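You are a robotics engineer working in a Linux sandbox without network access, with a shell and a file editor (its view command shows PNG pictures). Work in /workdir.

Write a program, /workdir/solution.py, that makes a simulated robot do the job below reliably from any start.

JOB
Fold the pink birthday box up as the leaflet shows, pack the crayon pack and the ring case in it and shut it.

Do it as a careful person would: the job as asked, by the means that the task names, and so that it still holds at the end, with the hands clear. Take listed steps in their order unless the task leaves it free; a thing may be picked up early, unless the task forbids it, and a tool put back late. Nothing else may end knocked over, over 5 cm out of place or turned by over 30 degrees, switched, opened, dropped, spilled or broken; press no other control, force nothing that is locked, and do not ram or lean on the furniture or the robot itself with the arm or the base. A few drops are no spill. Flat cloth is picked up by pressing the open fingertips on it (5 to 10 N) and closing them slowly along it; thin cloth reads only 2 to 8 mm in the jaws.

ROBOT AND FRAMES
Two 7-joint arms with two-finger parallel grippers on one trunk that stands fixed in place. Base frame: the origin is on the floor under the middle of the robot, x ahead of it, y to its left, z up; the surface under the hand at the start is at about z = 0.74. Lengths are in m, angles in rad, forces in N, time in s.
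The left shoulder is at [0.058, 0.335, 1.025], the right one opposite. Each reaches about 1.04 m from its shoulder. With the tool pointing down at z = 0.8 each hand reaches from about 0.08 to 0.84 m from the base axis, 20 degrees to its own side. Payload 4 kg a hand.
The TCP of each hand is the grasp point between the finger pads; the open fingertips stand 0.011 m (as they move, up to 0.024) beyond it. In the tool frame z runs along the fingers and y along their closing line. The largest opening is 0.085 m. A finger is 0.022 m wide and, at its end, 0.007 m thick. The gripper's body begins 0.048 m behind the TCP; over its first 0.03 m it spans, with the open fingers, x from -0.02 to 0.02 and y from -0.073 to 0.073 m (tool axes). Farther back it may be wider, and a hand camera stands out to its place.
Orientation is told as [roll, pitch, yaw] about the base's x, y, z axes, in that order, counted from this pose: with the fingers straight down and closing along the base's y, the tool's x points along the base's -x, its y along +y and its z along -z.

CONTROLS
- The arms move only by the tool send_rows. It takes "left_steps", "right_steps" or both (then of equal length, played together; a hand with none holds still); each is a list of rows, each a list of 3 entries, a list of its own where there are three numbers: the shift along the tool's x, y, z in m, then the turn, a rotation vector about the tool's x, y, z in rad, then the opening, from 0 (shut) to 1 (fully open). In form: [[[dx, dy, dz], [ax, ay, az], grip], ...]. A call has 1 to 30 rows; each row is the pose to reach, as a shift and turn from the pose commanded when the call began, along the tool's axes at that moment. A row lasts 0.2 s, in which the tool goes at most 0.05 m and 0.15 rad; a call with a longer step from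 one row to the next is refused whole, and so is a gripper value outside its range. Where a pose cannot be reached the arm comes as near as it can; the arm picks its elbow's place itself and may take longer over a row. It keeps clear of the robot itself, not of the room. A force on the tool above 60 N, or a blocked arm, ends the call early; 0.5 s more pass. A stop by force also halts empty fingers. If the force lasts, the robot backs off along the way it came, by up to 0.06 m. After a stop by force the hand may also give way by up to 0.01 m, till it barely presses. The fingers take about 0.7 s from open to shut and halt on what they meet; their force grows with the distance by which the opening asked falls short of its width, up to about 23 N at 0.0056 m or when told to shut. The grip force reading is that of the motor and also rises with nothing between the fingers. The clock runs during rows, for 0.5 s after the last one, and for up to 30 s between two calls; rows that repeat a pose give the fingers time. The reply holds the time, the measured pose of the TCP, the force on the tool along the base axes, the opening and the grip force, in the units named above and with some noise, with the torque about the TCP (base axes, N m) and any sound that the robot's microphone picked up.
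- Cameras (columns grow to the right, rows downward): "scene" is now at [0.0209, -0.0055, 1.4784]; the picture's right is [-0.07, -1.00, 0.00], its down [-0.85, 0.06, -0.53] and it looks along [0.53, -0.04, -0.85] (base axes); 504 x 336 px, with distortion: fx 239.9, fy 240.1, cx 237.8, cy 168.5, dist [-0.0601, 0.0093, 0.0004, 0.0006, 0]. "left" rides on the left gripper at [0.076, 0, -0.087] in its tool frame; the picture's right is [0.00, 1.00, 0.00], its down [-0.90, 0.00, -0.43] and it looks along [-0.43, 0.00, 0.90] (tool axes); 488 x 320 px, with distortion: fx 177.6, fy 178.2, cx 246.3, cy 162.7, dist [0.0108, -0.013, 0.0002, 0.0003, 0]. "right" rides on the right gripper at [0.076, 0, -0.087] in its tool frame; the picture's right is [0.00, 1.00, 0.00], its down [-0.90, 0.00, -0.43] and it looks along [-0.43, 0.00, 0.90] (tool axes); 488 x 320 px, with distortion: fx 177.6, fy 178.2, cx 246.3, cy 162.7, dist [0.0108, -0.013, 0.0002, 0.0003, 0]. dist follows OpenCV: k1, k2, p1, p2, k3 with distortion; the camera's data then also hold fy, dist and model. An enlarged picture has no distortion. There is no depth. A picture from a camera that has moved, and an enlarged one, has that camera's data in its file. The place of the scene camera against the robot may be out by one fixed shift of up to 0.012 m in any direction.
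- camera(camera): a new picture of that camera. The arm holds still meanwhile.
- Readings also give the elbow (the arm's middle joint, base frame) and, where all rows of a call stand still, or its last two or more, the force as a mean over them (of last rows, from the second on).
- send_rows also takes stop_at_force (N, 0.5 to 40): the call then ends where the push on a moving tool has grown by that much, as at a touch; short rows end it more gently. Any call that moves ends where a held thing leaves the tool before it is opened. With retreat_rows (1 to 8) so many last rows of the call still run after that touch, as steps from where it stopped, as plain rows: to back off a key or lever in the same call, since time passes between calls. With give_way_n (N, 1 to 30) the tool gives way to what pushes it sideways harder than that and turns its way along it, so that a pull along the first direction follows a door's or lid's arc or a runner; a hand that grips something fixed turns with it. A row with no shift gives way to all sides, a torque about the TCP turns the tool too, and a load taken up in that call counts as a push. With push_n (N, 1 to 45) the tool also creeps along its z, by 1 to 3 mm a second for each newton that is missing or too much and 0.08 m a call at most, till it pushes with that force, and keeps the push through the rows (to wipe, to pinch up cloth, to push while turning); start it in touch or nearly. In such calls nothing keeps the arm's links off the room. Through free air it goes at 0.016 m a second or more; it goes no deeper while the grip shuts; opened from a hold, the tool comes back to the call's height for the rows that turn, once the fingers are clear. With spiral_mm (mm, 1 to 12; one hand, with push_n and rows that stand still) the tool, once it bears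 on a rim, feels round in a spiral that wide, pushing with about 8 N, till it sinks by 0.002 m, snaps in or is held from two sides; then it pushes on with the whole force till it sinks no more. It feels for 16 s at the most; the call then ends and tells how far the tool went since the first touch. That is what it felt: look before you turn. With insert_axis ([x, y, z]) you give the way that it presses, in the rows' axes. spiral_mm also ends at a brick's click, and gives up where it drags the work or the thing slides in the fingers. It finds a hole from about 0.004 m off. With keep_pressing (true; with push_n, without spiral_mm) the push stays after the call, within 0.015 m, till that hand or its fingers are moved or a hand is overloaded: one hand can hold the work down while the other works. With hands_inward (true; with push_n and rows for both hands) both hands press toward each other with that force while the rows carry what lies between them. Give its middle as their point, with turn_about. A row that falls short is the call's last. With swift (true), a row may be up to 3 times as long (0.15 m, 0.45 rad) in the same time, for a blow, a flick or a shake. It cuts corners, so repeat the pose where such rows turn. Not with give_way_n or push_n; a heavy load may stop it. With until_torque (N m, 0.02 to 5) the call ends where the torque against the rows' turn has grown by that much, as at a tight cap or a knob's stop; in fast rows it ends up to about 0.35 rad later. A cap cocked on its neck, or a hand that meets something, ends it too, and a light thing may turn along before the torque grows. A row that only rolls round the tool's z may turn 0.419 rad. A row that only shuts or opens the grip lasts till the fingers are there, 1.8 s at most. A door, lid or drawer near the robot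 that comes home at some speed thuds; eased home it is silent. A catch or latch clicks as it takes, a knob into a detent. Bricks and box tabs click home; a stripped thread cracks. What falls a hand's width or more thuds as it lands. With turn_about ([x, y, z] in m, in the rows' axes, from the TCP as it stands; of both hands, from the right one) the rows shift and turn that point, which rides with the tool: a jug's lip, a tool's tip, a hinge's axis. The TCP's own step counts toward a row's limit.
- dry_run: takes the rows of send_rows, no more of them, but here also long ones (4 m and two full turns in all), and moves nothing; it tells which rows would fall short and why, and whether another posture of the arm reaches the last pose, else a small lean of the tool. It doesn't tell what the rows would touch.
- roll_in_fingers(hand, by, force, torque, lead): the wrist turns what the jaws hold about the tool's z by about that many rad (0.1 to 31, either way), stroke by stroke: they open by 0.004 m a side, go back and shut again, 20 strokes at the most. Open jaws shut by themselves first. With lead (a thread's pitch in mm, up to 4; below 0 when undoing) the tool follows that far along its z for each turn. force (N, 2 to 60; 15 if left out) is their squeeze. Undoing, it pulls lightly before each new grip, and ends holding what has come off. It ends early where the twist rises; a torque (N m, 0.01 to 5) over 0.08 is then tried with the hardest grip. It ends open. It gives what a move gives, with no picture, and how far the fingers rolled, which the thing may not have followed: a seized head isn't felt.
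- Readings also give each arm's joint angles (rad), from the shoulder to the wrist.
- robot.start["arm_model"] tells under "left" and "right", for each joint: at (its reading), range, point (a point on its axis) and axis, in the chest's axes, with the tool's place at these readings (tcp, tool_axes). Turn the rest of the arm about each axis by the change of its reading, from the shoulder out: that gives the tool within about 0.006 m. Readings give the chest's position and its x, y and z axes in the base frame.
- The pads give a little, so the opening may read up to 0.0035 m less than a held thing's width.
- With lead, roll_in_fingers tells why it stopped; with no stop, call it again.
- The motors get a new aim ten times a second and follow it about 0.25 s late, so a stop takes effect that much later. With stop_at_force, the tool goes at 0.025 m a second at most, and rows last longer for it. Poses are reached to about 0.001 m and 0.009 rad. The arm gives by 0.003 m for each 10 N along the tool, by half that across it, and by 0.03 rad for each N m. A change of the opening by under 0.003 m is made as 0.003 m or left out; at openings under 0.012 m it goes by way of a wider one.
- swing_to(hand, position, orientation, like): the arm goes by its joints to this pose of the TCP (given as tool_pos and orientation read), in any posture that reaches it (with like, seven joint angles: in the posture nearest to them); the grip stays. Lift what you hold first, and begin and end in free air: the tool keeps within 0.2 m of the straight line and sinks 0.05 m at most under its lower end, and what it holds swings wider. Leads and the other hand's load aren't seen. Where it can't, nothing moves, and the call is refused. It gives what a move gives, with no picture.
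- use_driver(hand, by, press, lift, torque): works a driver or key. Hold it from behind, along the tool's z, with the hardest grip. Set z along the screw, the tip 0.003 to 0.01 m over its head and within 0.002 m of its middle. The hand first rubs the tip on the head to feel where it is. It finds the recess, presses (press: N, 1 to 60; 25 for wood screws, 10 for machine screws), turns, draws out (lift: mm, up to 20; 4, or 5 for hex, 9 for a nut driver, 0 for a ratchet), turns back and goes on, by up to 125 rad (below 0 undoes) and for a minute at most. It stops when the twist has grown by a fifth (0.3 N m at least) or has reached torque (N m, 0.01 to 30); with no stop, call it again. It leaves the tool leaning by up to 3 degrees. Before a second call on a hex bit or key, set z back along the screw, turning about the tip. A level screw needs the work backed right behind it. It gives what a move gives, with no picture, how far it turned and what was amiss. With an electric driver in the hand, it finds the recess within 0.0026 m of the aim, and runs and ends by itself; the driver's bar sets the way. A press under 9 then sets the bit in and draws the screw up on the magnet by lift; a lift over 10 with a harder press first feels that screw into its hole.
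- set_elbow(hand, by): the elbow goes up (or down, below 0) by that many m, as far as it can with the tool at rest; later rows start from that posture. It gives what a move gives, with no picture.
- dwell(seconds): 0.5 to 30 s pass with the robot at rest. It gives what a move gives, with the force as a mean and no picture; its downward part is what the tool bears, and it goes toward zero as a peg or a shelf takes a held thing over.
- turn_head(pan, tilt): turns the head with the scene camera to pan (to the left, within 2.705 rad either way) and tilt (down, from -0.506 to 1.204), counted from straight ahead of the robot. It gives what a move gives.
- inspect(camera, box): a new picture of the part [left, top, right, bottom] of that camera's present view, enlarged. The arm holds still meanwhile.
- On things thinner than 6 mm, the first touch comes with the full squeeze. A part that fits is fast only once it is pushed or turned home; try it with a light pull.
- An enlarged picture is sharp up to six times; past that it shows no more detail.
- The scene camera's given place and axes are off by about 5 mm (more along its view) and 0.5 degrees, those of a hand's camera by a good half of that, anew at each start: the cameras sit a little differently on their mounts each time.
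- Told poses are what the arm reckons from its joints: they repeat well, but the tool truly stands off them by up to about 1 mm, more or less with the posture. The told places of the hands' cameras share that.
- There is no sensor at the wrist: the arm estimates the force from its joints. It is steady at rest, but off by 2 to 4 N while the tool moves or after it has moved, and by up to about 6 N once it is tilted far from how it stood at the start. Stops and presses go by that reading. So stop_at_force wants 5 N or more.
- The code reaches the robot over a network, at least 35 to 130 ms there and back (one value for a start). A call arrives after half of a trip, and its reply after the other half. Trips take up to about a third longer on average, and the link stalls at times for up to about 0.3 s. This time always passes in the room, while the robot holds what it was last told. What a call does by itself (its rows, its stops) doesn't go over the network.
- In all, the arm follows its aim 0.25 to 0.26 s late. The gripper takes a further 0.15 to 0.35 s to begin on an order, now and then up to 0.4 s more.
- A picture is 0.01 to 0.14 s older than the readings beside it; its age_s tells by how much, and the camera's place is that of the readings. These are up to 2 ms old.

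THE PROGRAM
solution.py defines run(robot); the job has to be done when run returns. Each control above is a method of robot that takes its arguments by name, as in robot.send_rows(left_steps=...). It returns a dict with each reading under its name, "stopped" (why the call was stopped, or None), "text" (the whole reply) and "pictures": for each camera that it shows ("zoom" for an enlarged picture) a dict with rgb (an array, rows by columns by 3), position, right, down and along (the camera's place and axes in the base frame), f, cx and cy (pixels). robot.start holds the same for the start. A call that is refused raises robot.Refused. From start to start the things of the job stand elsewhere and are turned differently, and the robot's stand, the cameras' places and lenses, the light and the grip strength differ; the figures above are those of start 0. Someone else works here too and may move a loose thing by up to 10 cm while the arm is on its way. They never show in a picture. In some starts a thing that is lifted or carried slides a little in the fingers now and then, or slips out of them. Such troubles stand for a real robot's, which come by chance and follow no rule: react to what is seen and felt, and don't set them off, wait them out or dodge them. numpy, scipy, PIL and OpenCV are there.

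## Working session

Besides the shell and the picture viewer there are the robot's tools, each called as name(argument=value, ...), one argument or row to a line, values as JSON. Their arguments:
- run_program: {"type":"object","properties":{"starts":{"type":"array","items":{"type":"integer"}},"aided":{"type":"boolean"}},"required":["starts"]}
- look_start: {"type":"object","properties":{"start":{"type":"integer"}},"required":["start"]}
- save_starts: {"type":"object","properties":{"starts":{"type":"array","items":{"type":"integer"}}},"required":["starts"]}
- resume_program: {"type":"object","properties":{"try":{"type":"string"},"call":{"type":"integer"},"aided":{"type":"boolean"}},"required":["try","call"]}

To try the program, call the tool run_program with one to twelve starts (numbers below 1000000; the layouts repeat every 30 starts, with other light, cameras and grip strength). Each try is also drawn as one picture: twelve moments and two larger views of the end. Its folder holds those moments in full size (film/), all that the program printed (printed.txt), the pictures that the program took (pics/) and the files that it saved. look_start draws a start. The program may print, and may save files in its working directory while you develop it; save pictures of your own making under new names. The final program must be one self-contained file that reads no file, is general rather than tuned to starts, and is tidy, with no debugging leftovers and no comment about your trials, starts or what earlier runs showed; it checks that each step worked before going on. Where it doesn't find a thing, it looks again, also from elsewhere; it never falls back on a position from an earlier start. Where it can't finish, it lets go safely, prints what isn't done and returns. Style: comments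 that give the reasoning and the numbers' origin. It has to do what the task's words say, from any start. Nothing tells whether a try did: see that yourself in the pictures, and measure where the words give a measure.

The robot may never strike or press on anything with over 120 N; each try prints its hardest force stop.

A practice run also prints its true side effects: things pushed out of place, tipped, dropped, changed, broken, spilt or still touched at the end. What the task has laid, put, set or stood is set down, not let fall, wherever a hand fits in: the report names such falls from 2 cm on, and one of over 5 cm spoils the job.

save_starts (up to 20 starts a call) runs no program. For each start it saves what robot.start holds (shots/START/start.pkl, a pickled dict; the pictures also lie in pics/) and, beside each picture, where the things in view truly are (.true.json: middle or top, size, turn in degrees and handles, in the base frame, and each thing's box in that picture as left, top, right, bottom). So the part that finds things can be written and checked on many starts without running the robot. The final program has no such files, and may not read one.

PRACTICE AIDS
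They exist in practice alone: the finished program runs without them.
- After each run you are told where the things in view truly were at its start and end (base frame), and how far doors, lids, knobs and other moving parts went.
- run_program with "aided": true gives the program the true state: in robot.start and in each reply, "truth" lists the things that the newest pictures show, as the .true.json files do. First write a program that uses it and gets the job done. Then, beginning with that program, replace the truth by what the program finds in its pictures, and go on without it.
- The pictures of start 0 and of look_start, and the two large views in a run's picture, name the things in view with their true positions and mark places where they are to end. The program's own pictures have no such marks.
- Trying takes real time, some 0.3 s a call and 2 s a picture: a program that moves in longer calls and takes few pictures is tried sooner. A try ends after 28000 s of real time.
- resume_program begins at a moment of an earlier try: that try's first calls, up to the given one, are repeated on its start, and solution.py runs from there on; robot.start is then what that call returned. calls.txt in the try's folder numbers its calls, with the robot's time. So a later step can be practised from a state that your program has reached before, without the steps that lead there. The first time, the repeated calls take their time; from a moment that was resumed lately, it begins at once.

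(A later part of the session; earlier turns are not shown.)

```bash
cd /workdir; cat src/p6_job.py
```

```text
# --------------------------------------------------------------------- the job

OVER = 70.0         # fingertips wait at this height, just over the walls, for a last look
PRESS = 10.0        # the arm gives about 2 N a mm, so this much overtravel holds with 20 N
ELASTIC = 8.0       # a crease bent by less than this springs back wholly

# Where the things go, in the box frame, and the hand's yaws there. The pack lies across the
# floor's right half; the case is held front to back, so that no finger comes between them.
BERTHS = {"crayon pack": (25, 4, (90, 270)), "ring case": (-36, 3, (0, 180))}


def box_pose(hand, x, y, z, across=False, lean=(0, 0), opening=0.0, finger=None, low=False):
    """A pose in the box frame.

    The fingers close along X with the camera toward the lid or, if `across`, along Y with the
    camera on the hand's own side. The point given is the middle of the fingertips; with
    `finger`, the inner edge of the tip on that side; with `low`, z is that of the lowest corner.
    """
    pose = vec(x, y, z, 270 - 90 * SIGN[hand] * across, *lean, opening)
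    axes = tool_axes(pose)
    if finger is not None:
        pose[:3] -= axes[:, 1] * np.sign(axes[:2, 1] @ finger) * opening / 2
    if low:     # a fingertip is 22 wide and 7 thick
        pose[2] += 10 * abs(axes[2, 0]) + (opening / 2 + 7) * abs(axes[2, 1])
    return pose


def holding_pose(hand, x, y, z=2 * HALF_CARD, lean=20, back=0):
    """Shut fingers on the card, the wrist leaning out of the other hand's way."""
    return box_pose(hand, x, y, z, True, (SIGN[hand] * lean, back), low=True)


def waits(pose, seconds):
    return [pose] * int(5 * seconds)


class Job:
    def __init__(self, robot):
        self.arms = Arms(robot)
        self.eyes = Eyes(self.arms)
        self.table = self.workplace = None
        self.loose = list(SIZES)
        # The share of a bend that a crease keeps differs from card to card. Too high a
        # first guess bends too little, which a second pass mends.
        self.kept = 0.8

    def steps(self):
        yield "finding the things", self.survey
        for hand in HANDS:
            yield f"raising the {hand} side", lambda: self.raise_panel(f"{hand} side", hand, 0, 90, 80)
        for hand in HANDS:
            yield f"folding the {hand} ears in", lambda: self.fold_ears(hand)
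        yield "standing the sides upright", self.square_sides
        yield "raising and locking the front wall", self.fold_front
        for hand in HANDS:
            yield f"raising the {hand} wing", lambda: self.raise_panel(f"{hand} wing", hand, 193, 97, 89)
        # The flap stays well short of square, so that its spring holds the lid shut.
        yield "raising the lid's flap", lambda: self.raise_panel("flap", "right", 25, 62, 53)
        for name in SIZES:
            yield f"packing the {name}", lambda: self.pack(name)
        yield "shutting the lid", self.shut_lid

    # ---- common means

    def angle(self, crease):
        return self.eyes.state[crease]

    def move(self, paths, **options):
        self.arms.move(paths, self.eyes.frame, **options)

    def approach(self, poses, over=OVER):
        """Bring the hands over these poses and check that nobody has moved the box meanwhile."""
        self.move({hand: [at_height(pose, max(over, CLEAR)), at_height(pose, over)] for hand, pose in poses.items()})
        self.eyes.confirm()

    def repeat(self, act, is_done, tries=4):
        """Act until a look with the hands clear shows the step done."""
        reason = "it did not take"
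        for _ in range(tries):
            if is_done():
                return
            try:
                act()
            except Trouble as trouble:
                reason = str(trouble)
                print(f"Trying again: {reason}.")
            self.arms.withdraw()
        if not is_done():
            raise GiveUp(reason)

    def bend_for(self, rest, most):
        """How far to bend a crease for it to spring back to `rest`."""
        return min(rest / self.kept + ELASTIC, most)

    # ---- getting ready

    def survey(self):
        self.arms.call("turn_head", pan=0, tilt=HEAD_TILT)
        for hand in HANDS:
            self.arms.swing_to_rest(hand)
        self.eyes.calibrate()
        places = {name: self.eyes.find(name) for name in SIZES}
        things = panel_corners(self.eyes.state) + [thing_corners(*each) for each in places.items()]
        self.table = table_map(self.eyes.scene, self.eyes.state, map_of(things))
        self.workplace = choose_workplace(self.eyes.state, places, self.table)

    def make_room(self):
        """Have the box at its workplace, with no loose thing in the way."""
        places, obstacles = {}, []

        def is_ready():
            view = self.eyes.look()
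            for name in self.loose:
                place = self.eyes.spot(view, name)
                places[name] = self.eyes.find(name) if place is None else place
            room = room_needed(self.eyes.state, self.workplace)
            obstacles[:] = [(name, cells_taken(room, places, name)) for name in places
                            if is_in_the_way(name, places[name], room)]
            return not obstacles and (np.abs(self.eyes.frame - self.workplace) < (20, 20, 5)).all()

        def clear():
            if not obstacles:
                return self.drag_box()
            name, taken = obstacles[0]
            _, grip, goal = parking(name, places[name], taken, self.table)
            if grip is None:
                raise GiveUp(f"there is no free place for the {name}")
            hand, yaw, lean = grip
            self.carry(name, places[name], grip, grip_pose(name, goal, yaw, lean))

        self.repeat(clear, lambda: self.eyes.measure() or is_ready(), tries=7)

    def drag_box(self):
        """Press the open fingers on the card and slide it: rubber grips card better than the table."""
        y = 20 if len(self.loose) == len(SIZES) else WALL_Y + WALL / 2
        hand = "left" if self.eyes.state["y"] > 0 else "right"
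        on = box_pose(hand, 0, y, 2 * HALF_CARD, opening=FULL - 1)
        self.approach({hand: on})
        self.move({hand: [shifted(on, z=10)]}, step=15)
        self.move({hand: [shifted(on, z=-PRESS)]}, step=5)
        self.arms.move({hand: [shifted(on, z=-PRESS)]}, self.workplace, step=8, turn=3)
        self.eyes.state = posed(self.eyes.state, self.workplace)

    def carry(self, name, place, grip, goal):
        """Take a thing, carry it just high enough and set it down with the hand at `goal`."""
        hand, yaw, lean = grip
        length, width, _, _ = SIZES[name]
        start = grip_pose(name, place, yaw, lean)
        self.arms.move({hand: [at_height(start, CLEAR), at_height(start, OVER)]})
        place = self.eyes.refind(name, place, hand)
        start = grip_pose(name, place, nearest(place[2], yaw, 90 if length == width else 180), lean)
        self.arms.move({hand: [at_height(start, 35), start]}, step=15)
        # Asking for 6 less than the width gives the full squeeze.
        start, goal = opened(start, width - 6), opened(goal, width - 6)
        self.arms.move({hand: waits(start, 1)})
        if abs(self.arms.width(hand) - width) > 4:
            raise Trouble(f"the fingers did not close on the {name}")
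        lift = RIM + 12 if self.angle("left side") > 20 else 20
        self.arms.move({hand: [shifted(start, z=lift), shifted(goal, z=lift), shifted(goal, z=8)]},
                       step=20, carrying=True)
        self.arms.move({hand: [shifted(goal, z=-1)]}, step=4, carrying=True)
        self.arms.move({hand: waits(opened(goal, width + 9), 0.8)})

    # ---- folding

    def raise_panel(self, name, hand, where, rest, least):
        """Fold a flat panel up at `where` along its crease, so that it stays at about `rest`."""
        bends = []

        def is_up():
            self.eyes.measure(*carried_by([name]))
            if bends and 0.4 < self.angle(name) / (bends[-1] - ELASTIC) < 0.9 and bends[-1] < 145:
                self.kept = self.angle(name) / (bends[-1] - ELASTIC)
            return self.angle(name) >= least or (bends and bends[-1] >= most and self.angle(name) > least - 15)

        def act():
            self.make_room()
            end = max([self.bend_for(rest, most)] + [min(bend + 8, most) for bend in bends])
            self.bend_panel(name, hand, where, end)
            bends.append(end)

        # A side stops at 150, where its ears meet the floor.
        most = 158 if "side" in name else 178
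        self.repeat(act, is_up)

    def bend_panel(self, name, hand, where, end):
        """Lift a panel's edge with the outer fingertip, get behind it and push it over to `end`."""
        _, out, outline = PANELS[name]
        length = np.ptp(outline @ out)
        hinge = out * (outline[0] @ out) + np.abs(out[::-1]) * where
        other = OTHER[hand]
        hold = holding_pose(other, 35 * SIGN[other], where if out[0] else FLAP_Y - 75)

        def finger(away, z, angle=0):
            # A slight lean keeps the inner finger off the card; later it closes up, to stay off the floor.
            return box_pose(hand, *hinge + out * away, z, bool(out[1]), out * np.interp(angle, (80, 130), (3.5, 20)),
                            np.interp(angle, (65, 100), (FULL, 30)), out)

        def behind(angle):
            """The fingertip on the panel's outer face, 11 short of its edge."""
            if angle < 85:
                return finger(length * cos(angle) + HALF_CARD * sin(angle) - np.interp(angle, (30, 75), (4, 0)),
                              max(3, length * sin(angle) - 9.5), angle)
            return finger(*(length - 11) * heading(angle) + HALF_CARD * vec(sin(angle), 1 - cos(angle)), angle)

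        is_flat = self.angle(name) < 12
        first = max(18, self.angle(name) - 15)
        # The fingertip is set on the table itself, to be sure that it is below the card's top.
        beside = finger(length + 7, -1.2) if is_flat else shifted(behind(first), *7 * out)
        self.approach({other: hold, hand: beside})
        self.move({other: [shifted(hold, z=10)], hand: [shifted(beside, z=12)]}, step=20)
        self.move({other: [shifted(hold, z=-PRESS)], hand: [beside] * 2}, step=7)
        if is_flat:
            # Pushed 6 into the cut edge, the pad lifts it by friction; the crease then keeps a gap.
            self.move({hand: [finger(length - 6, -1.2)]}, step=5)
            self.move({hand: [finger(*(length - 6) * heading(a)) for a in (2, 5, 9, 14, 20, 27, 35, 42, 42)]}, step=8)
            self.move({hand: [finger(*(length + 2) * heading(30)), finger(*(length + 7) * heading(15)),
                              finger(length + 7, 3)]}, step=12)
        self.move({hand: [behind(a) for a in np.arange(first, end, 9)] + waits(behind(end), 3)}, step=10)
        back = [behind(a) for a in np.arange(end - 15, self.kept * end - 25, -15)]
        self.move({hand: back + [shifted(back[-1], z=30)]}, step=20)

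    def fold_ears(self, hand):
        ears = {f"{hand} front ear": -1, f"{hand} back ear": 1}
        bends = []

        def left_out():
            return [name for name in ears if self.angle(name) < (68 if bends and bends[-1] >= 165 else 80)]

        def are_in():
            self.eyes.measure(f"{hand} side", *ears)
            return not left_out()

        def act():
            self.make_room()
            end = max([self.bend_for(90, 165)] + [min(bend + 10, 165) for bend in bends])
            hold = holding_pose(OTHER[hand], -35 * SIGN[hand], 0)
            sweeps = [self.ear_sweep(hand, ears[name], self.angle(name), end) for name in left_out()]
            self.approach({OTHER[hand]: hold, hand: sweeps[0][0]})
            self.move({OTHER[hand]: [shifted(hold, z=10)]}, step=20)
            self.move({OTHER[hand]: [shifted(hold, z=-PRESS)]}, step=7)
            for sweep in sweeps:
                self.move({hand: [at_height(sweep[0], OVER), sweep[0]]}, step=25)
                self.move({hand: sweep + [at_height(sweep[-1], OVER)]}, step=13)
            bends.append(end)

        self.repeat(act, are_in)

    def ear_sweep(self, hand, toward, angle, end):
        """Shut fingers go round the ear's upright crease, low down, where they tilt the side least."""
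        s = SIGN[hand]

        def behind(a, gap=0):
            along, out = vec(-s * sin(a), toward * cos(a)), vec(s * cos(a), toward * sin(a))
            # The fingers' half width: 11 by 7 at the tips, 7.5 by 13 higher up.
            half = max(np.abs(out) @ (7, 11), np.abs(out) @ (13, 7.5))
            return box_pose(hand, *vec(s * (SIDE_X + 1), toward * EAR_Y) + 38 * along + (HALF_CARD + half + gap) * out, 17)

        first = max(0, angle - 15)
        return ([behind(first, 12 if first else 35)] + [behind(a) for a in np.arange(first, end, 12)]
                + waits(behind(end), 2.5) + [behind(a) for a in np.arange(end - 20, self.kept * end - 30, -15)])

    def square_sides(self):
        """Folding the ears pushes the sides out a little; both hands press them back at once."""
        def outside(hand, x):
            return box_pose(hand, SIGN[hand] * x, 0, 38, True, (SIGN[hand] * 4, 0))

        def are_upright():
            self.eyes.measure(*(f"{hand} side" for hand in HANDS))
            return min(self.angle(f"{hand} side") for hand in HANDS) > (72 if pressed else 86)

        def act():
            self.make_room()
            self.approach({hand: outside(hand, 125) for hand in HANDS})
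            self.move({hand: [outside(hand, 125)] for hand in HANDS}, step=15)
            self.move({hand: waits(outside(hand, SIDE_X + 11.5), 1.2) + [outside(hand, 110)] for hand in HANDS}, step=8)
            pressed.append(True)

        pressed = []
        self.repeat(act, are_upright)

    def fold_front(self):
        def is_locked():
            if self.arms.clicks > clicks:
                self.eyes.state.update({"front wall": 90, "wall top": 79, "inner wall": 101})
                self.eyes.measure()
                return True
            self.eyes.measure("front wall", *ROLL)
            return False

        def act():
            self.make_room()
            self.lock_front()

        clicks = self.arms.clicks
        self.repeat(act, is_locked)

    def lock_front(self):
        """The right hand works between the inner wall's tabs, the left one holds the floor."""
        def near(y, z, opening=FULL, lean=3.5):
            return box_pose("right", 6, y, z, True, (0, -lean), opening, (0, -1))

        def far(y, z, opening, lean):
            return box_pose("right", 6, y, z, True, (0, -lean), opening, (0, 1))

        def back_of_far(point):
            return far(*point - 7 * heading(20), 36, 20)

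        def work(*poses, step=10):
            self.move({"right": poses}, step=step)

        hold = holding_pose("left", 0, 44, back=12)
        is_flat = self.angle("front wall") < 25
        tip = inner_wall_point(0, 0, INNER_WALL)[0]
        start = near(tip - 7, -1.2) if is_flat else back_of_far(vec(-135, 72))
        self.approach({"left": hold, "right": start}, OVER if is_flat else 120)
        self.move({"left": [shifted(hold, z=10)], "right": [shifted(start, z=12)]}, step=20)
        self.move({"left": [shifted(hold, z=-PRESS - 3)], "right": [start] * 2}, step=7)
        if is_flat:
            # Lift the inner wall by its edge, as the other panels, and pinch it upright.
            work(near(tip + 6, -1.2), step=5)
            work(*(near(*inner_wall_point(0, a, INNER_WALL - 6, HALF_CARD, 0.5)) for a in (2, 5, 9, 14, 20, 27, 35, 43)),
                 near(-147, 35), near(-137, 37), near(-126, 36), step=8)
            work(*(near(-126, 26, opening, 0) for opening in np.linspace(FULL, 8, 14)), *waits(near(-123.5, 26, 0, 0), 1))
            if not 1.5 < self.arms.width("right") < 6:
                raise Trouble("the fingers did not close on the inner wall")
            # Carried upright, the inner wall draws the front wall up.
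            work(*(near(*inner_wall_point(a, 90 - a, 20), 0, 0) for a in range(10, 91, 10)), *waits(near(-63, 79, 0, 0), 3))
            # The near finger tips it inward and creases it, so that it stays up when let go.
            work(*waits(near(-63, 79, 12, 0), 0.6), *(near(*inner_wall_point(90, 5, 24, HALF_CARD), w, 0) for w in (20, 28, 36, 44)))
            rolls = [near(*inner_wall_point(90, roll, 30, HALF_CARD), 44, 0) for roll in range(20, 121, 10)]
            work(*rolls, *waits(rolls[-1], 3), step=6)
            work(*(near(*inner_wall_point(*angles, 30, HALF_CARD), 44, 0)
                   for angles in ((90, 90), (80, 70), (60, 60), (40, 50), (30, 40))), step=15)
            start = back_of_far(vec(-135, 72))
            work(at_height(near(-135, 0, 44, 0), 120), at_height(start, 120), start, step=30)
        # Now the far finger rolls it over, while the near one stays outside the front wall...
        work(*(back_of_far(inner_wall_point(*each, HALF_CARD)) for each in
               ((50, 65, 26), (70, 70, 26), (85, 80, 26), (90, 90, 30))), step=6)
        for roll, opening, lean in ((90, 32, 15), (105, 32, 12), (120, 31, 8), (135, 28, 4),
                                    (150, 22, 0), (165, 16, 0), (178, 10, 0)):
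            work(*waits(far(*inner_wall_point(90, roll, 26, HALF_CARD, 0.5), opening, lean), 0.6))
        # ...so that shutting the fingers squeezes the two walls together.
        pinch = far(-63.1, 26.6, 0, 0)
        work(*waits(pinch, 0.6))
        # The tabs reach their slots only when the wall's top is pressed down with some 30 N.
        top = holding_pose("left", -60, -62, RIM, 30)
        self.move({"left": [at_height(hold, 25), at_height(hold, 90), shifted(top, z=30), shifted(top, z=10)]}, step=20)
        self.move({"left": [shifted(top, z=-9)]}, step=4)
        clicks = self.arms.clicks
        for opening, deeper in ((6, 0), (9.3, 0), (9.3, 6), (0, 10), (0, 16)):
            work(*waits(opened(shifted(pinch, z=-deeper), opening), 0.6), step=4)
            if self.arms.clicks >= clicks + 2:
                break
        self.move({"left": [shifted(top, z=20)], "right": waits(opened(pinch, 40), 1)}, step=10)

    # ---- packing

    def pack(self, name):
        x, y, yaws = BERTHS[name]
        found = []

        def is_in():
            self.eyes.measure()
            found[:] = [self.eyes.find(name)]
            corners = (thing_corners(name, found[0])[:, :2] - self.eyes.frame[:2]) @ planar(self.eyes.frame[2])
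            return (np.abs(corners) < (SIDE_X, WALL_Y)).all()

        def act():
            frame = self.eyes.frame
            berth = vec(*frame[:2] + planar(frame[2]) @ (x, y), 0, 2 * HALF_CARD)
            for _, hand, yaw, lean in grips(name, found[0], self.table):
                for goal in sorted((grip_pose(name, berth, frame[2] + each, lean) for each in yaws),
                                   key=lambda goal: abs(goal[YAW] - 180 + 30 * SIGN[hand])):
                    if within_reach(hand, goal):
                        return self.carry(name, found[0], (hand, yaw, lean), goal)
            raise GiveUp(f"the {name} is out of reach")

        self.repeat(act, is_in)
        self.loose.remove(name)

    # ---- shutting

    def shut_lid(self):
        def is_shut():
            self.eyes.measure("back wall", "lid")
            return self.angle("back wall") > 80 and self.angle("back wall") + self.angle("lid") > 176

        def act():
            if self.angle("back wall") < 15:
                self.make_room()
            self.raise_lid()
            self.tuck_flap()

        self.repeat(act, is_shut)

    def raise_lid(self):
        """Bring the back wall upright and the lid most of the way over, wings between the sides."""
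        def on_wing(wall, opening, above=20):
            return box_pose("right", WING_X, *lid_point(wall, 0, 75, -above), lean=(0, 15 - wall), opening=opening)

        def behind(point, lean, x, aside=15):
            """The narrow side of the shut fingers against this point."""
            return box_pose("right", x, *point + 11 * heading(-lean), lean=(aside, lean))

        corner = holding_pose("left", -70, -65, RIM, 30)
        is_flat = self.angle("back wall") < 15
        start = on_wing(0, 36) if is_flat else behind(vec(248, 32), 18, 0)
        self.approach({"left": corner, "right": start}, CLEAR)
        self.move({"left": [shifted(corner, z=12)], "right": [shifted(start, z=35)]}, step=20)
        self.move({"left": [shifted(corner, z=-8)], "right": [start]}, step=9)
        if is_flat:
            # Lifted by a wing, the back wall keeps a bend that lets the fingers in under the lid.
            self.move({"right": waits(on_wing(0, 0), 1)})
            if not 1.2 < self.arms.width("right") < 6:
                raise Trouble("the fingers did not close on the wing")
            self.move({"right": [on_wing(a, 0) for a in range(3, 64, 6)] + waits(on_wing(63, 0), 2)}, step=15)
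            self.move({"right": [on_wing(a, 0) for a in (56, 48, 40, 34)] + waits(on_wing(34, 36), 0.8)
                       + [on_wing(34, 36, 70)]}, step=15)
            self.move({"right": [behind(vec(190, 160), 0, 40), behind(vec(250, 140), 10, 0), behind(vec(245, 38), 18, 0)]})
        # The push moves down toward the crease, so that the wall rises before the lid turns:
        # else the wings would jam on the back ears. It keeps in line with the holding hand.
        path = [behind(lid_point(wall, lid, LID + HALF_CARD) - 30 * heading(90 - lean), lean, 0)
                for wall, lid, lean in ((30, 3, 20), (43, 5, 22))]
        path += [behind(lid_point(wall, lid, along), lean, x, 15 if wall < 80 else 8)
                 for wall, lid, along, lean, x in ((55, 7, 94, 25, -15), (64, 10, 75, 25, -30), (73, 10, 50, 25, -50),
                                                   (83, 10, 35, 25, -50), (90, 15, 32, 25, -50), (90, 30, 32, 22, -50),
                                                   (90, 45, 32, 18, -50), (90, 60, 32, 15, -50))]
        self.move({"right": path}, step=7, turn=4)

    def tuck_flap(self):
        """The right hand holds box and lid at the lid's crease; the left one guides the flap in."""
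        def on_crease(lid, along=8, deeper=0):
            """The flat of the fingertips on the lid; leaning them turns it."""
            return shifted(box_pose("right", -50, *lid_point(90, lid, along), lean=(0, 90 - lid)), z=-deeper)

        def guide(y, z):
            return box_pose("left", -30, y - 11, z)

        def behind_flap(angle):
            y, z = lid_point(90, 62, LID, 0) + FLAP * heading(152 + angle)
            return guide(y - HALF_CARD, max(z - 10, RIM + 4))

        self.move({"right": [on_crease(62, 20, -1), on_crease(62)]}, step=5)
        self.move({"right": [on_crease(62, deeper=12)]}, step=4)
        first = self.angle("flap")
        self.move({"left": [holding_pose("left", -70, -65, RIM + 8, 30), box_pose("left", -75, -120, 80, True, (-20, 0)),
                            shifted(behind_flap(first), y=-20)]}, step=15)
        self.move({"left": [behind_flap(a) for a in np.linspace(first, 101, 7)]}, step=4)
        # The flap's edge slides down the guide and in behind the inner wall, whose face is at -58.
        self.move({"right": [on_crease(lid, deeper=15) for lid in (66, 70, 74, 78)], "left": [guide(-56, RIM + 4)]},
                  step=3, turn=1)
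        self.move({"left": [guide(-80, RIM + 8), guide(-80, CLEAR)]}, step=15)
        top = box_pose("left", -30, -35, RIM, lean=(-15, -15), low=True)
        self.move({"left": [shifted(top, z=55), shifted(top, z=25)],
                   "right": [on_crease(78, deeper=-10), on_crease(60, -20, -40)]}, step=8)
        self.move({"left": waits(shifted(top, z=-4), 3)}, step=3)
        self.move({"left": [shifted(top, z=20)]}, step=5)


def run(robot):
    job = Job(robot)
    steps = job.steps()
    for what, step in steps:
        try:
            step()
        except (GiveUp, Trouble) as failure:
            print(f"Not done: {', '.join([what] + [later for later, _ in steps])}. Reason: {failure}.")
            try:
                job.arms.withdraw()
            except Trouble as trouble:
                print(f"The hands could not be drawn back: {trouble}.")
            return
    print("The box is folded, packed and shut.")
```

```bash
cd /workdir; ls runs | tail -8; ls runs/043_start21; cut -c1-220 runs/043_start21/trace.txt | head -90
```

```text
038_start4
038_start5
038_start6
039_start1
043_start14
043_start2
043_start21
043_start6
cal_014.pkl
calls.txt
film
film.png
fit_017.pkl
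fit_018.pkl
fit_029.pkl
fit_032.pkl
fit_041.pkl
fit_043.pkl
fit_046.pkl
fit_055.pkl
fit_057.pkl
fit_060.pkl
fit_067.pkl
fit_069.pkl
fit_072.pkl
fit_080.pkl
fit_082.pkl
fit_085.pkl
fit_094.pkl
fit_096.pkl
fit_099.pkl
fit_106.pkl
fit_108.pkl
pics
printed.txt
solution.py
state.pkl
thingc_015.pkl
thingc_019.pkl
thingc_021.pkl
thingc_030.pkl
thingc_044.pkl
thingc_058.pkl
thingc_070.pkl
thingc_083.pkl
thingc_097.pkl
thingc_109.pkl
thingr_016.pkl
thingr_019.pkl
thingr_030.pkl
thingr_044.pkl
thingr_058.pkl
thingr_070.pkl
thingr_083.pkl
thingr_097.pkl
thingr_109.pkl
trace.txt
== 0 finding the things
1 1 turn_head b@[436.  11. 741. -81.   0.] cp@[ 588. -187.  748.  174.    0.] rc@[516. 233. 753.  -3.   0.] 
2 10 swing_to 
3 19 swing_to 
4 0 camera 
5 22  l [-167.   28.  200.] F[-1. -2. -0.] w85.1 r [168. -28. 200.] F[ 1. -1.  1.] w85.1 
6 0 camera 
7 0 camera 
8 28  l [-167.   28.  200.] F[-1. -1.  2.] w85.1 r [168. -28. 201.] F[-1.  0.  1.] w85.1 
9 0 camera 
10 0 camera 
11 29  l [-168.   28.  200.] F[-1. -1.  1.] w85.1 r [168. -28. 200.] F[-1. -0.  1.] w85.1 
12 32  l [-357.   24.  163.] F[-2. -1.  1.] w0.0 r [372. -99. 163.] F[-1.  0.  1.] w0.0 
13 0 camera 
14 0 inspect 
15 0 camera 
    thing scene crayon pack (array([ 590., -183.,  177.,    0.]), np.float64(0.9)) err [2.2 4.3 2.5]
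16 0 camera 
    thing scene ring case (array([518., 236., 177.,   0.]), np.float64(1.3)) err [ 2.   3.1 -0.1]
== 1 raising the left side
17 0 inspect 
    fit share 0.68 ls=3 lfe=-5 lbe=1 err [0.3 2.8 0.1] {'lfe': -5}
18 0 inspect 
    fit share 0.68  err [0.4 2.7 0.1] {'lfe': -5}
19 0 camera 
    thing scene crayon pack (array([ 590., -183.,  176.,    0.]), np.float64(0.9)) err [2.3 4.3 1.9]
    thing scene ring case (array([518., 236., 177.,   0.]), np.float64(1.3)) err [ 2.   3.1 -0.1]
20 37  r [218. 121.  58.] F[-1.  1.  1.] w82.8 
21 0 camera 
    thing right crayon pack (array([ 591., -187.,  174.,    0.]), np.float64(0.5)) err [ 2.8  0.3 -0.1]
22 39  r [222. 121.   5.] F[-0. -1.  2.] w82.5 
23 41  r [223. 121.  15.] F[-1. -0. -1.] w54.8 
24 45  r [ 203. -134.   14.] F[-1.  0.  1.] w54.8 cp@[ 333. -209.  757.  176.    0.] 
25 46  r [ 203. -134.    5.] F[ 0. -0.  3.] w54.8 cp@[ 333. -209.  749.  176.    0.] 
26 48  r [ 204. -134.    3.] F[-1. -0.  1.] w64.4 
27 49  l [-357.   20.  150.] F[ 0. -2.  1.] w0.0 r [ 203. -134.  110.] F[-0.  1.  0.] w64.4 
28 51  l [-357.   20.  150.] F[-1. -2.  1.] w0.0 r [374. -97. 156.] F[-1. -1.  0.] w0.0 
29 0 inspect 
    fit share 0.69  err [0.4 2.8 0.1] {'lfe': -5}
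30 0 camera 
    thing scene crayon pack (array([ 336., -206.,  178.,    0.]), np.float64(0.9)) err [2.9 3.5 1.7]
    thing scene ring case (array([519., 236.,  89.,   0.]), np.float64(1.4)) err [3.1 2.9 2. ]
31 54  l [ 0. 19. 57.] F[-1. -1.  0.] w84.2 
32 0 inspect 
    fit share 0.62  err [0.4 2.8 0.1] {'lfe': -5}
33 56  l [ 0. 20. 13.] F[-1. -1. -0.] w84.2 
34 58  l [ 1. 19.  1.] F[-3. -3. 18.] w86.1 
35 60  l [5. 3. 3.] F[-2. -0.  3.] w81.8 {'stopped': 'stopped in row 8 (left hand): the held thing left the tool; the commanded pose is now the measured one'}
36 62  l [ 10. -16.   1.] F[-3.  3. 17.] w86.5 r [373. -97. 150.] F[-1. -0.  0.] w0.0 b@[432.   6. 741. -82.   0.] 
37 64  l [-3. 24.  1.] F[-6.  1. 17.] w86.8 
38 65  l [-0. 20. 52.] F[ 0. -1.  1.] w85.1 r [336. 178. 150.] F[ 0. -0.  0.] w0.0 {'stopped': 'stopped in row 3 (left hand): the held thing left the tool; the commanded pose is now the measured one'}
39 66  l [ -0.  20. 110.] F[ 0. -1.  0.] w85.1 r [336. 178. 150.] F[-0. -1.  0.] w0.0 
40 69  l [-318. -169.  163.] F[ 0. -2. -1.] w0.0 r [336. 178. 150.] F[ 0. -1.  0.] w0.0 
41 0 inspect 
    fit share 0.04  err [-40.1   9.2 -34.6] {'lfe': -6}
42 0 camera 
43 0 inspect 
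    fit share 0.67  err [-0.5  2.6  0. ] {'lfe': -6}
44 0 camera 
    thing scene crayon pack (array([ 336., -205.,  178.,    0.]), np.float64(0.8)) err [2.7 3.7 2. ]
    thing scene ring case (array([519., 236., 177.,   0.]), np.float64(1.5)) err [2.6 2.7 0.2]
45 73  l [-0. 19. 56.] F[-1. -2.  1.] w84.2 
46 0 inspect 
    fit share 0.61  err [-0.5  2.6  0. ] {'lfe': -6}
47 74  l [ 1. 19. 13.] F[-1. -0.  2.] w84.2 
48 76  l [ 1. 21.  2.] F[-2. -3. 16.] w86.1 
49 79  l [6. 0. 3.] F[-2. -2.  5.] w81.5 b@[430.   4. 741. -82.   0.] {'stopped': 'stopped in row 10 (left hand): the held thing left the tool; the commanded pose is now the measured one'}
50 81  l [ 4. -8.  1.] F[-6.  3. 20.] w86.5 r [369. -84. 150.] F[-0. -0.  0.] w0.0 
51 82  l [-4. 24.  1.] F[-6. -1. 20.] w86.8 
52 83  l [-1. 19. 51.] F[-0. -2.  0.] w85.1 r [336. 178. 150.] F[ 0. -1.  0.] w0.0 b@[428.   3. 741. -82.   0.] {'stopped': 'stopped in row 3 (left hand): the held thing left the tool; the commanded pose is now the measu
53 85  l [  0.  20. 110.] F[ 1. -2.  0.] w85.1 r [336. 178. 150.] F[ 1. -1.  1.] w0.0 
54 87  l [-318. -169.  163.] F[ 0. -2.  0.] w0.0 r [336. 178. 150.] F[ 1. -0.  1.] w0.0 
55 0 inspect 
    fit share 0.03  err [-37.2  10.  -35. ] {'lfe': -6}
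56 0 camera 
57 0 inspect 
    fit share 0.67  err [0.4 2.9 0. ] {'lfe': -6}
58 0 camera 
    thing scene crayon pack (array([ 336., -206.,  177.,    0.]), np.float64(0.9)) err [2.6 3.2 1.4]
    thing scene ring case (array([519., 236., 177.,   0.]), np.float64(1.5)) err [2.6 2.7 0.2]
59 92  l [ 0. 20. 57.] F[ 0. -1. -0.] w84.2 
60 0 inspect 
    fit share 0.60  err [0.5 2.8 0. ] {'lfe': -6}
61 93  l [ 0. 20. 13.] F[-1. -0. -1.] w84.2 
62 95  l [ 1. 20.  2.] F[-4. -2. 18.] w86.1 
63 99  l [ 5. -8.  2.] F[-2.  1. 17.] w85.1 
64 100  l [-0. 20. 43.] F[-1. -2.  0.] w84.8 r [336. 178. 150.] F[-1.  1.  1.] w0.0 {'stopped': 'stopped in row 2 (left hand): the held thing left the tool; the commanded pose is now the measured one'}
65 101  l [ -1.  20. 110.] F[-0. -1. -0.] w84.8 r [336. 178. 150.] F[-1.  1.  1.] w0.0 
66 104  l [-318. -170.  163.] F[-0. -2.  0.] w0.0 r [335. 178. 150.] F[-1. -0.  1.] w0.0 
67 0 inspect 
```

```bash
cd /workdir; grep -n "def drag" -A28 lib2.py; grep -n "def shift" -A30 lib2.py front.py lid.py | head -60
```

```text
59:def drag(b,to,yaw):
60-    h='right'; b.frame()
61-    P=b.pose(h,[0,40,3],180,w=84)
62-    b.mv({h:[dz(P,80),dz(P,10)]}); b.mv({h:[dz(P,-10)]},step=5); b.sh('press')
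63-    Q=P.copy(); Q[:2]=V(*to)+(Rz(yaw)@V(0,40,0))[:2]; Q[3]+=yaw-b.yaw
64-    b.mv({h:[dz(Q,-10)]},step=8,turn=3); b.sh('dragged',1)
65-    b.mv({h:[dz(Q,100)]}); b.home(h)
66-    b.sc=b.look('scene'); b.frame(); print('box',b.o,b.yaw)
67-def park(b,h,turn=180,w=30): return b.pose(h,[SG[h]*140,0,110],turn,w=w)
68-def hold(b,h,p,w=50,lean=20,depth=10,back=0):
69-    P=b.pose(h,[p[0],p[1],3],270,(SG[h]*lean,back),w,low=True)
70-    return [dz(P,90),dz(P,10)],[dz(P,-depth)]
71-def resume(robot,run,n):
72-    b=Bot2(robot); b.n=n
73-    b.P,b.cmd,b.o,b.yaw,b.sc=pickle.load(open('/workdir/runs/%s/state.pkl'%run,'rb'))[n]; b.B=Rz(b.yaw)
74-    return b
75-def fold_flap(b,h,hinge,out,length,end,turn,holdpose,bite=6.0,wait=4,lean1=20,back_to=75,inset=11):
76-    out=V(*out); o=OTHER[h]
77-    def at(a,r,lean,w,n=0.,z0=0.):
78-        a=rad(a); d=r*np.cos(a)+n*np.sin(a); z=z0+r*np.sin(a)+n*(1-np.cos(a))
79-        return b.pose(h,[*(V(*hinge)+out*d),z],turn,out*lean,w,finger=out)
80-    A=at(0,length+7,3.5,85,z0=-1.2)
81-    if holdpose:
82-        b.mv({o:holdpose[0],h:[dz(A,90),dz(A,12)]}); b.mv({o:holdpose[1],h:[A,A]},step=7)
83-    else:
84-        b.mv({h:[dz(A,90),dz(A,12),dz(A,6),A,A]})
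85-    b.mv({h:[at(0,length-bite,3.5,85,z0=-1.2)]},step=5); b.sh('bite')
86-    L=[at(a,length-bite,3.5,85) for a in (2,5,9,14,20,27,35,43)]
87-    b.mv({h:L},step=8); b.sh('lift')
lid.py:96:def shift(b,h,to,yaw):
lid.py-97-    P=b.pose(h,[0,-63,34],270,w=34)
lid.py-98-    b.mv({h:[b.up(h,130),dz(P,100),P]}); P[6]=0; b.mv({h:[P]*5}); b.sh('pinch',1)
lid.py-99-    b.o=V(*to,740); b.yaw=yaw; b.B=Rz(yaw)
lid.py-100-    Q=b.pose(h,[0,-63,34],270,w=0)
lid.py-101-    b.mv({h:[Q]},step=12,turn=4); b.sh('moved',1); Q[6]=40; b.mv({h:[Q]*4+[dz(Q,100),b.pose(h,[SG[h]*160,0,130],270,w=0)]}); b.snap(); boxpose(b)
lid.py-102-def lid5(b,h='right',X=-50):
lid.py-103-    o=OTHER[h]; s=SG[h]
lid.py-104-    T=lambda z: b.pose(o,[SG[o]*70,-65,z],270,(SG[o]*30,0),0,low=True)
lid.py-105-    def wing(a,w,t=20): return b.pose(h,[s*77,*lidpt(a,0,75,-t)],180,(0,15-a),w)
lid.py-106-    b.mv({o:[b.up(o,130),T(130),T(66)],h:[b.up(h,110),dz(wing(0,36),90),wing(0,36,55)]}); b.mv({o:[T(46)],h:[wing(0,36)]},step=9); b.sh('hold',1)
lid.py-107-    b.mv({h:[wing(0,0)]*4}); b.sh('pinch'); print(b.last[h+'_width'])
lid.py-108-    b.mv({h:[wing(a,0) for a in range(3,64,6)]+[wing(63,0)]*10},step=15); b.sh('raised',1)
lid.py-109-    b.mv({h:[wing(a,0) for a in (56,48,40,34)]+[wing(34,36)]*4+[wing(34,36,70)]},step=15); b.sh('rel')
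lid.py-110-    def at(p,lean,X=X,side=15):
lid.py-111-        l=rad(lean); return b.pose(h,[s*X,*(V(*p)+11*V(np.cos(l),-np.sin(l)))],180,(s*side,lean),0)
lid.py-112-    b.mv({h:[at((190,160),0,40),at((245,140),10,0),at((238,45),18,0)]}); b.sh('behind',1)
lid.py-113-    for tb,tl,r,lean,x in ((30,3,0,20,0),(43,5,0,22,0),(55,7,94,25,-15),(64,10,75,25,-30),(73,10,50,25,X),(83,10,35,25,X),(90,15,32,25,X),(90,30,32,22,X),(90,45,32,18,X),(90,60,32,15,X)):
lid.py-114-        p=lidpt(tb,tl,r) if r else lidpt(tb,tl,124.3)-30*V(np.sin(rad(lean)),np.cos(rad(lean)))
lid.py-115-        b.mv({h:[at(p,lean,x,15 if tb<80 else 8)]},step=10); b.sh((tb,tl,r)); boxpose(b)
lid.py-116-        if np.linalg.norm(b.force(h))>22: return
lid.py-117-def lid6(b,h='right',X=-50):
lid.py-118-    o=OTHER[h]; s=SG[h]
lid.py-119-    T=lambda z: b.pose(o,[SG[o]*70,-65,z],270,(SG[o]*30,0),0,low=True)
lid.py-120-    def K(tl,lean=15):
lid.py-121-        l=rad(lean); p=lidpt(90,tl,32)
lid.py-122-        if tl+lean>90: return b.pose(h,[s*X,p[0],p[1]+11*np.sin(l)+1],180,(s*8,lean),0)
lid.py-123-        return b.pose(h,[s*X,*(V(*p)+11*V(np.cos(l),-np.sin(l)))],180,(s*8,lean),0)
lid.py-124-    G=lambda y,z,x=35: b.pose(o,[-s*x,y-7.5,z+4],270,(-s*25,-20),0)
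lid.py-125-    b.mv({o:[T(62),G(-110,75,75),G(-105,125,60),G(-70,125)]},step=15); b.sh('unheld',1); boxpose(b); b.look(o)
lid.py-126-    for y,z in ((-68,105),(-62,92),(-55,80),(-52,68)):
```

```bash
cd /workdir; grep -l dragged runs/*/printed.txt; for f in $(grep -l dragged runs/*/printed.txt); do echo $f; grep -B2 -A2 dragged $f | cut -c1-250; done; cut -c1-200 runs/043_start14/trace.txt | sed -n 20,75p | grep -v thing
```

```text
runs/009_start26/printed.txt
runs/010_start26/printed.txt
runs/011_start26/printed.txt
runs/009_start26/printed.txt
STOP 6 stopped in row 3 (right hand): the held thing left the tool; the commanded pose is now the measured one
  ! 6 stopped in row 3 (right hand) the held thing left the tool; the commanded pose is now the measured one
6 dragged l e[0.3 0.3 0. ] F[-0.1 -1.2 -0.5] r e[-15.1  80.5   6.2] F[1.3 0.2 2.3] {} [-0.3  0.4 -0.8  1.9  0.4  1.  -0.6] [ 0.3  1.1 -0.5  1.2  0.6  1.  -1. ]
Traceback (most recent call last):
runs/010_start26/printed.txt
3 home l e[0.3 0.3 0. ] F[-0.1 -0.6 -0.3] r e[0.1 0.1 0.1] F[ 1.2 -0.1  0. ] {} [-0.3  0.4 -0.8  1.9  0.4  1.  -0.6] [-0.3  0.4 -0.8  1.9  0.4  1.  -0.6]
5 press l e[0.3 0.1 0.1] F[ 0.  -1.1 -0.5] r e[-1.5  1.   9.4] F[ 3.  -1.  11.4] {}
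6 dragged l e[0.3 0.2 0.1] F[-0.  -1.  -0.3] r e[-1.8  3.9  8.4] F[ 1.6  4.1 10.3] {} [-0.3  0.4 -0.8  1.9  0.4  1.  -0.6] [ 0.4  1.  -0.6  1.5  0.6  0.8 -1.1]
STOP 7 stopped in row 3 (right hand): the held thing left the tool; the commanded pose is now the
box [471.   9. 740.] -91.40574926104634
runs/011_start26/printed.txt
3 press l e[ 0.4 -0.1  0.3] F[-0.6 -1.3  0. ] r e[-2.   0.5  9.2] F[0.3 0.2 9. ] {}
4 dragged l e[0.3 0.2 0.1] F[-0.7 -1.4 -0.2] r e[-1.3  4.4  7.9] F[ 3.1  6.4 10.7] {}
   moved [ -0.1 -32.1   0. ] 0.6978590815428731 of (0, -40, 0)
7 press l e[0.3 0.1 0.2] F[-0.9 -1.6  0.2] r e[-0.3  0.4  8.6] F[ 4.1 -0.1 14.5] {}
STOP 8 stopped in row 4 (right hand): the held thing left the tool; the commanded pose is now the
9 dragged l e[0.4 0.3 0.1] F[-0.8 -1.7  0.3] r e[-0.6  4.6  9. ] F[ 2.1  5.1 11.8] {}
   moved [ -1.2 -22.2   0. ] -1.0805993447449964 of (0, -30, 0)
12 press l e[0.4 0.2 0.2] F[-0.6 -1.3  0.5] r e[-1.   0.2  8.9] F[ 4.5 -1.7 15.4] {}
13 dragged l e[ 0.4 -0.   0.2] F[-0.9 -0.8  0.4] r e[1.7 0.4 8.2] F[ 5.5 -2.8 13.9] {}
   moved [-1.1  0.9  0. ] 0.5607844578738082 of (0, 0, 20)
16 press l e[0.3 0.1 0.3] F[-0.6 -1.2  0.5] r e[-0.7 -0.1  9. ] F[ 4.8 -3.2 15.5] {}
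17 dragged l e[0.3 0.2 0.2] F[-0.5 -1.   0.8] r e[-3.8  1.   8.4] F[-0.   1.7 10.7] {}
   moved [11.   0.9  0. ] 0.0 of (25, 0, 0)
STOP 18 stopped in row 1 (right hand): the held thing left the tool; the commanded pose is now the
== 1 raising the left side
17 0 inspect 
    fit share 0.72 lbe=-1 lfe=-4 ls=6 err [ 0.2 -0.5  0.5] {'ls': 6, 'lfe': -4}
18 0 inspect 
    fit share 0.71  err [ 0.1 -0.4  0.4] {'ls': 6, 'lfe': -4}
19 0 camera 
20 39  r [-0. 20. 57.] F[-1.  3.  1.] w84.4 
21 0 inspect 
    fit share 0.62  err [ 0.1 -0.5  0.5] {'ls': 6, 'lfe': -4}
22 40  r [ 0. 19. 12.] F[-2.  2.  0.] w84.4 
23 42  r [-1. 21.  2.] F[ 1. -1. 14.] w85.5 
25 48  l [-384. -185.  150.] F[-1.  0.  0.] w0.0 r [ -21. -103.   -4.] F[-0.  4.  8.] w85.2 b@[ 463.   -8.  741. -102.    0.] 
27 51  l [-309. -186.  150.] F[-1. -0.  0.] w0.0 r [ -1.  20. 110.] F[-1.  1. -0.] w84.4 
28 53  l [-309. -186.  150.] F[-1. -0.  0.] w0.0 r [345. 161. 163.] F[-3.  1. -1.] w0.0 
29 0 inspect 
    fit share 0.08  err [-37.4  14.7 -14.2] {'ls': 5, 'lfe': -4}
30 0 camera 
31 0 inspect 
    fit share 0.70  err [ 0.7 -1.1 -0.3] {'ls': 5, 'lfe': -4}
32 0 camera 
33 57  r [-0. 19. 56.] F[-2.  2.  0.] w84.0 
34 0 inspect 
    fit share 0.62  err [ 0.6 -1.1 -0.3] {'ls': 5, 'lfe': -4}
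35 59  r [ 0. 20. 13.] F[-2.  2. -1.] w84.0 
36 60  r [-0. 20.  2.] F[ 1.  0. 16.] w86.1 
37 63  r [ -5. -24.  -1.] F[-1.  4. 13.] w85.5 b@[ 435.    3.  741. -106.    0.] 
39 66  l [-309. -186.  150.] F[-2.  0. -0.] w0.0 r [ -0.  20. 111.] F[-2.  1. -1.] w84.0 
40 69  l [-309. -187.  150.] F[-2.  0. -0.] w0.0 r [344. 161. 162.] F[-2.  1.  1.] w0.0 
41 0 inspect 
    fit share 0.05  err [ -8.3   2.6 -10.8] {'ls': 5, 'lfe': -4}
42 0 camera 
43 0 inspect 
    fit share 0.71  err [ 1.1 -0.8  0.1] {'ls': 5, 'lfe': -4}
44 0 camera 
45 73  l [ 1. 20. 57.] F[-2.  0.  0.] w84.0 
46 0 inspect 
    fit share 0.62  err [ 1.  -0.8  0.1] {'ls': 5, 'lfe': -4}
47 75  l [ 1. 20. 13.] F[-1.  1.  0.] w84.0 
48 77  l [ 1. 21.  2.] F[-3. -3. 17.] w85.5 
49 79  l [1. 8. 2.] F[-2.  6. 12.] w86.1 b@[ 430.    3.  741. -106.    0.] 
50 80  l [-0. 25.  1.] F[-3.  5. 14.] w87.2 
52 84  l [  0.  21. 110.] F[-3. -0. -2.] w85.2 r [346. 161. 150.] F[-4.  1.  1.] w0.0 
53 86  l [-308. -187.  163.] F[-1. -0.  0.] w0.0 r [345. 161. 150.] F[-3.  2.  1.] w0.0 
54 0 inspect 
    fit share 0.13  err [-3.4  0.2 -3.5] {'ls': 5, 'lfe': -4}
55 0 camera 
```

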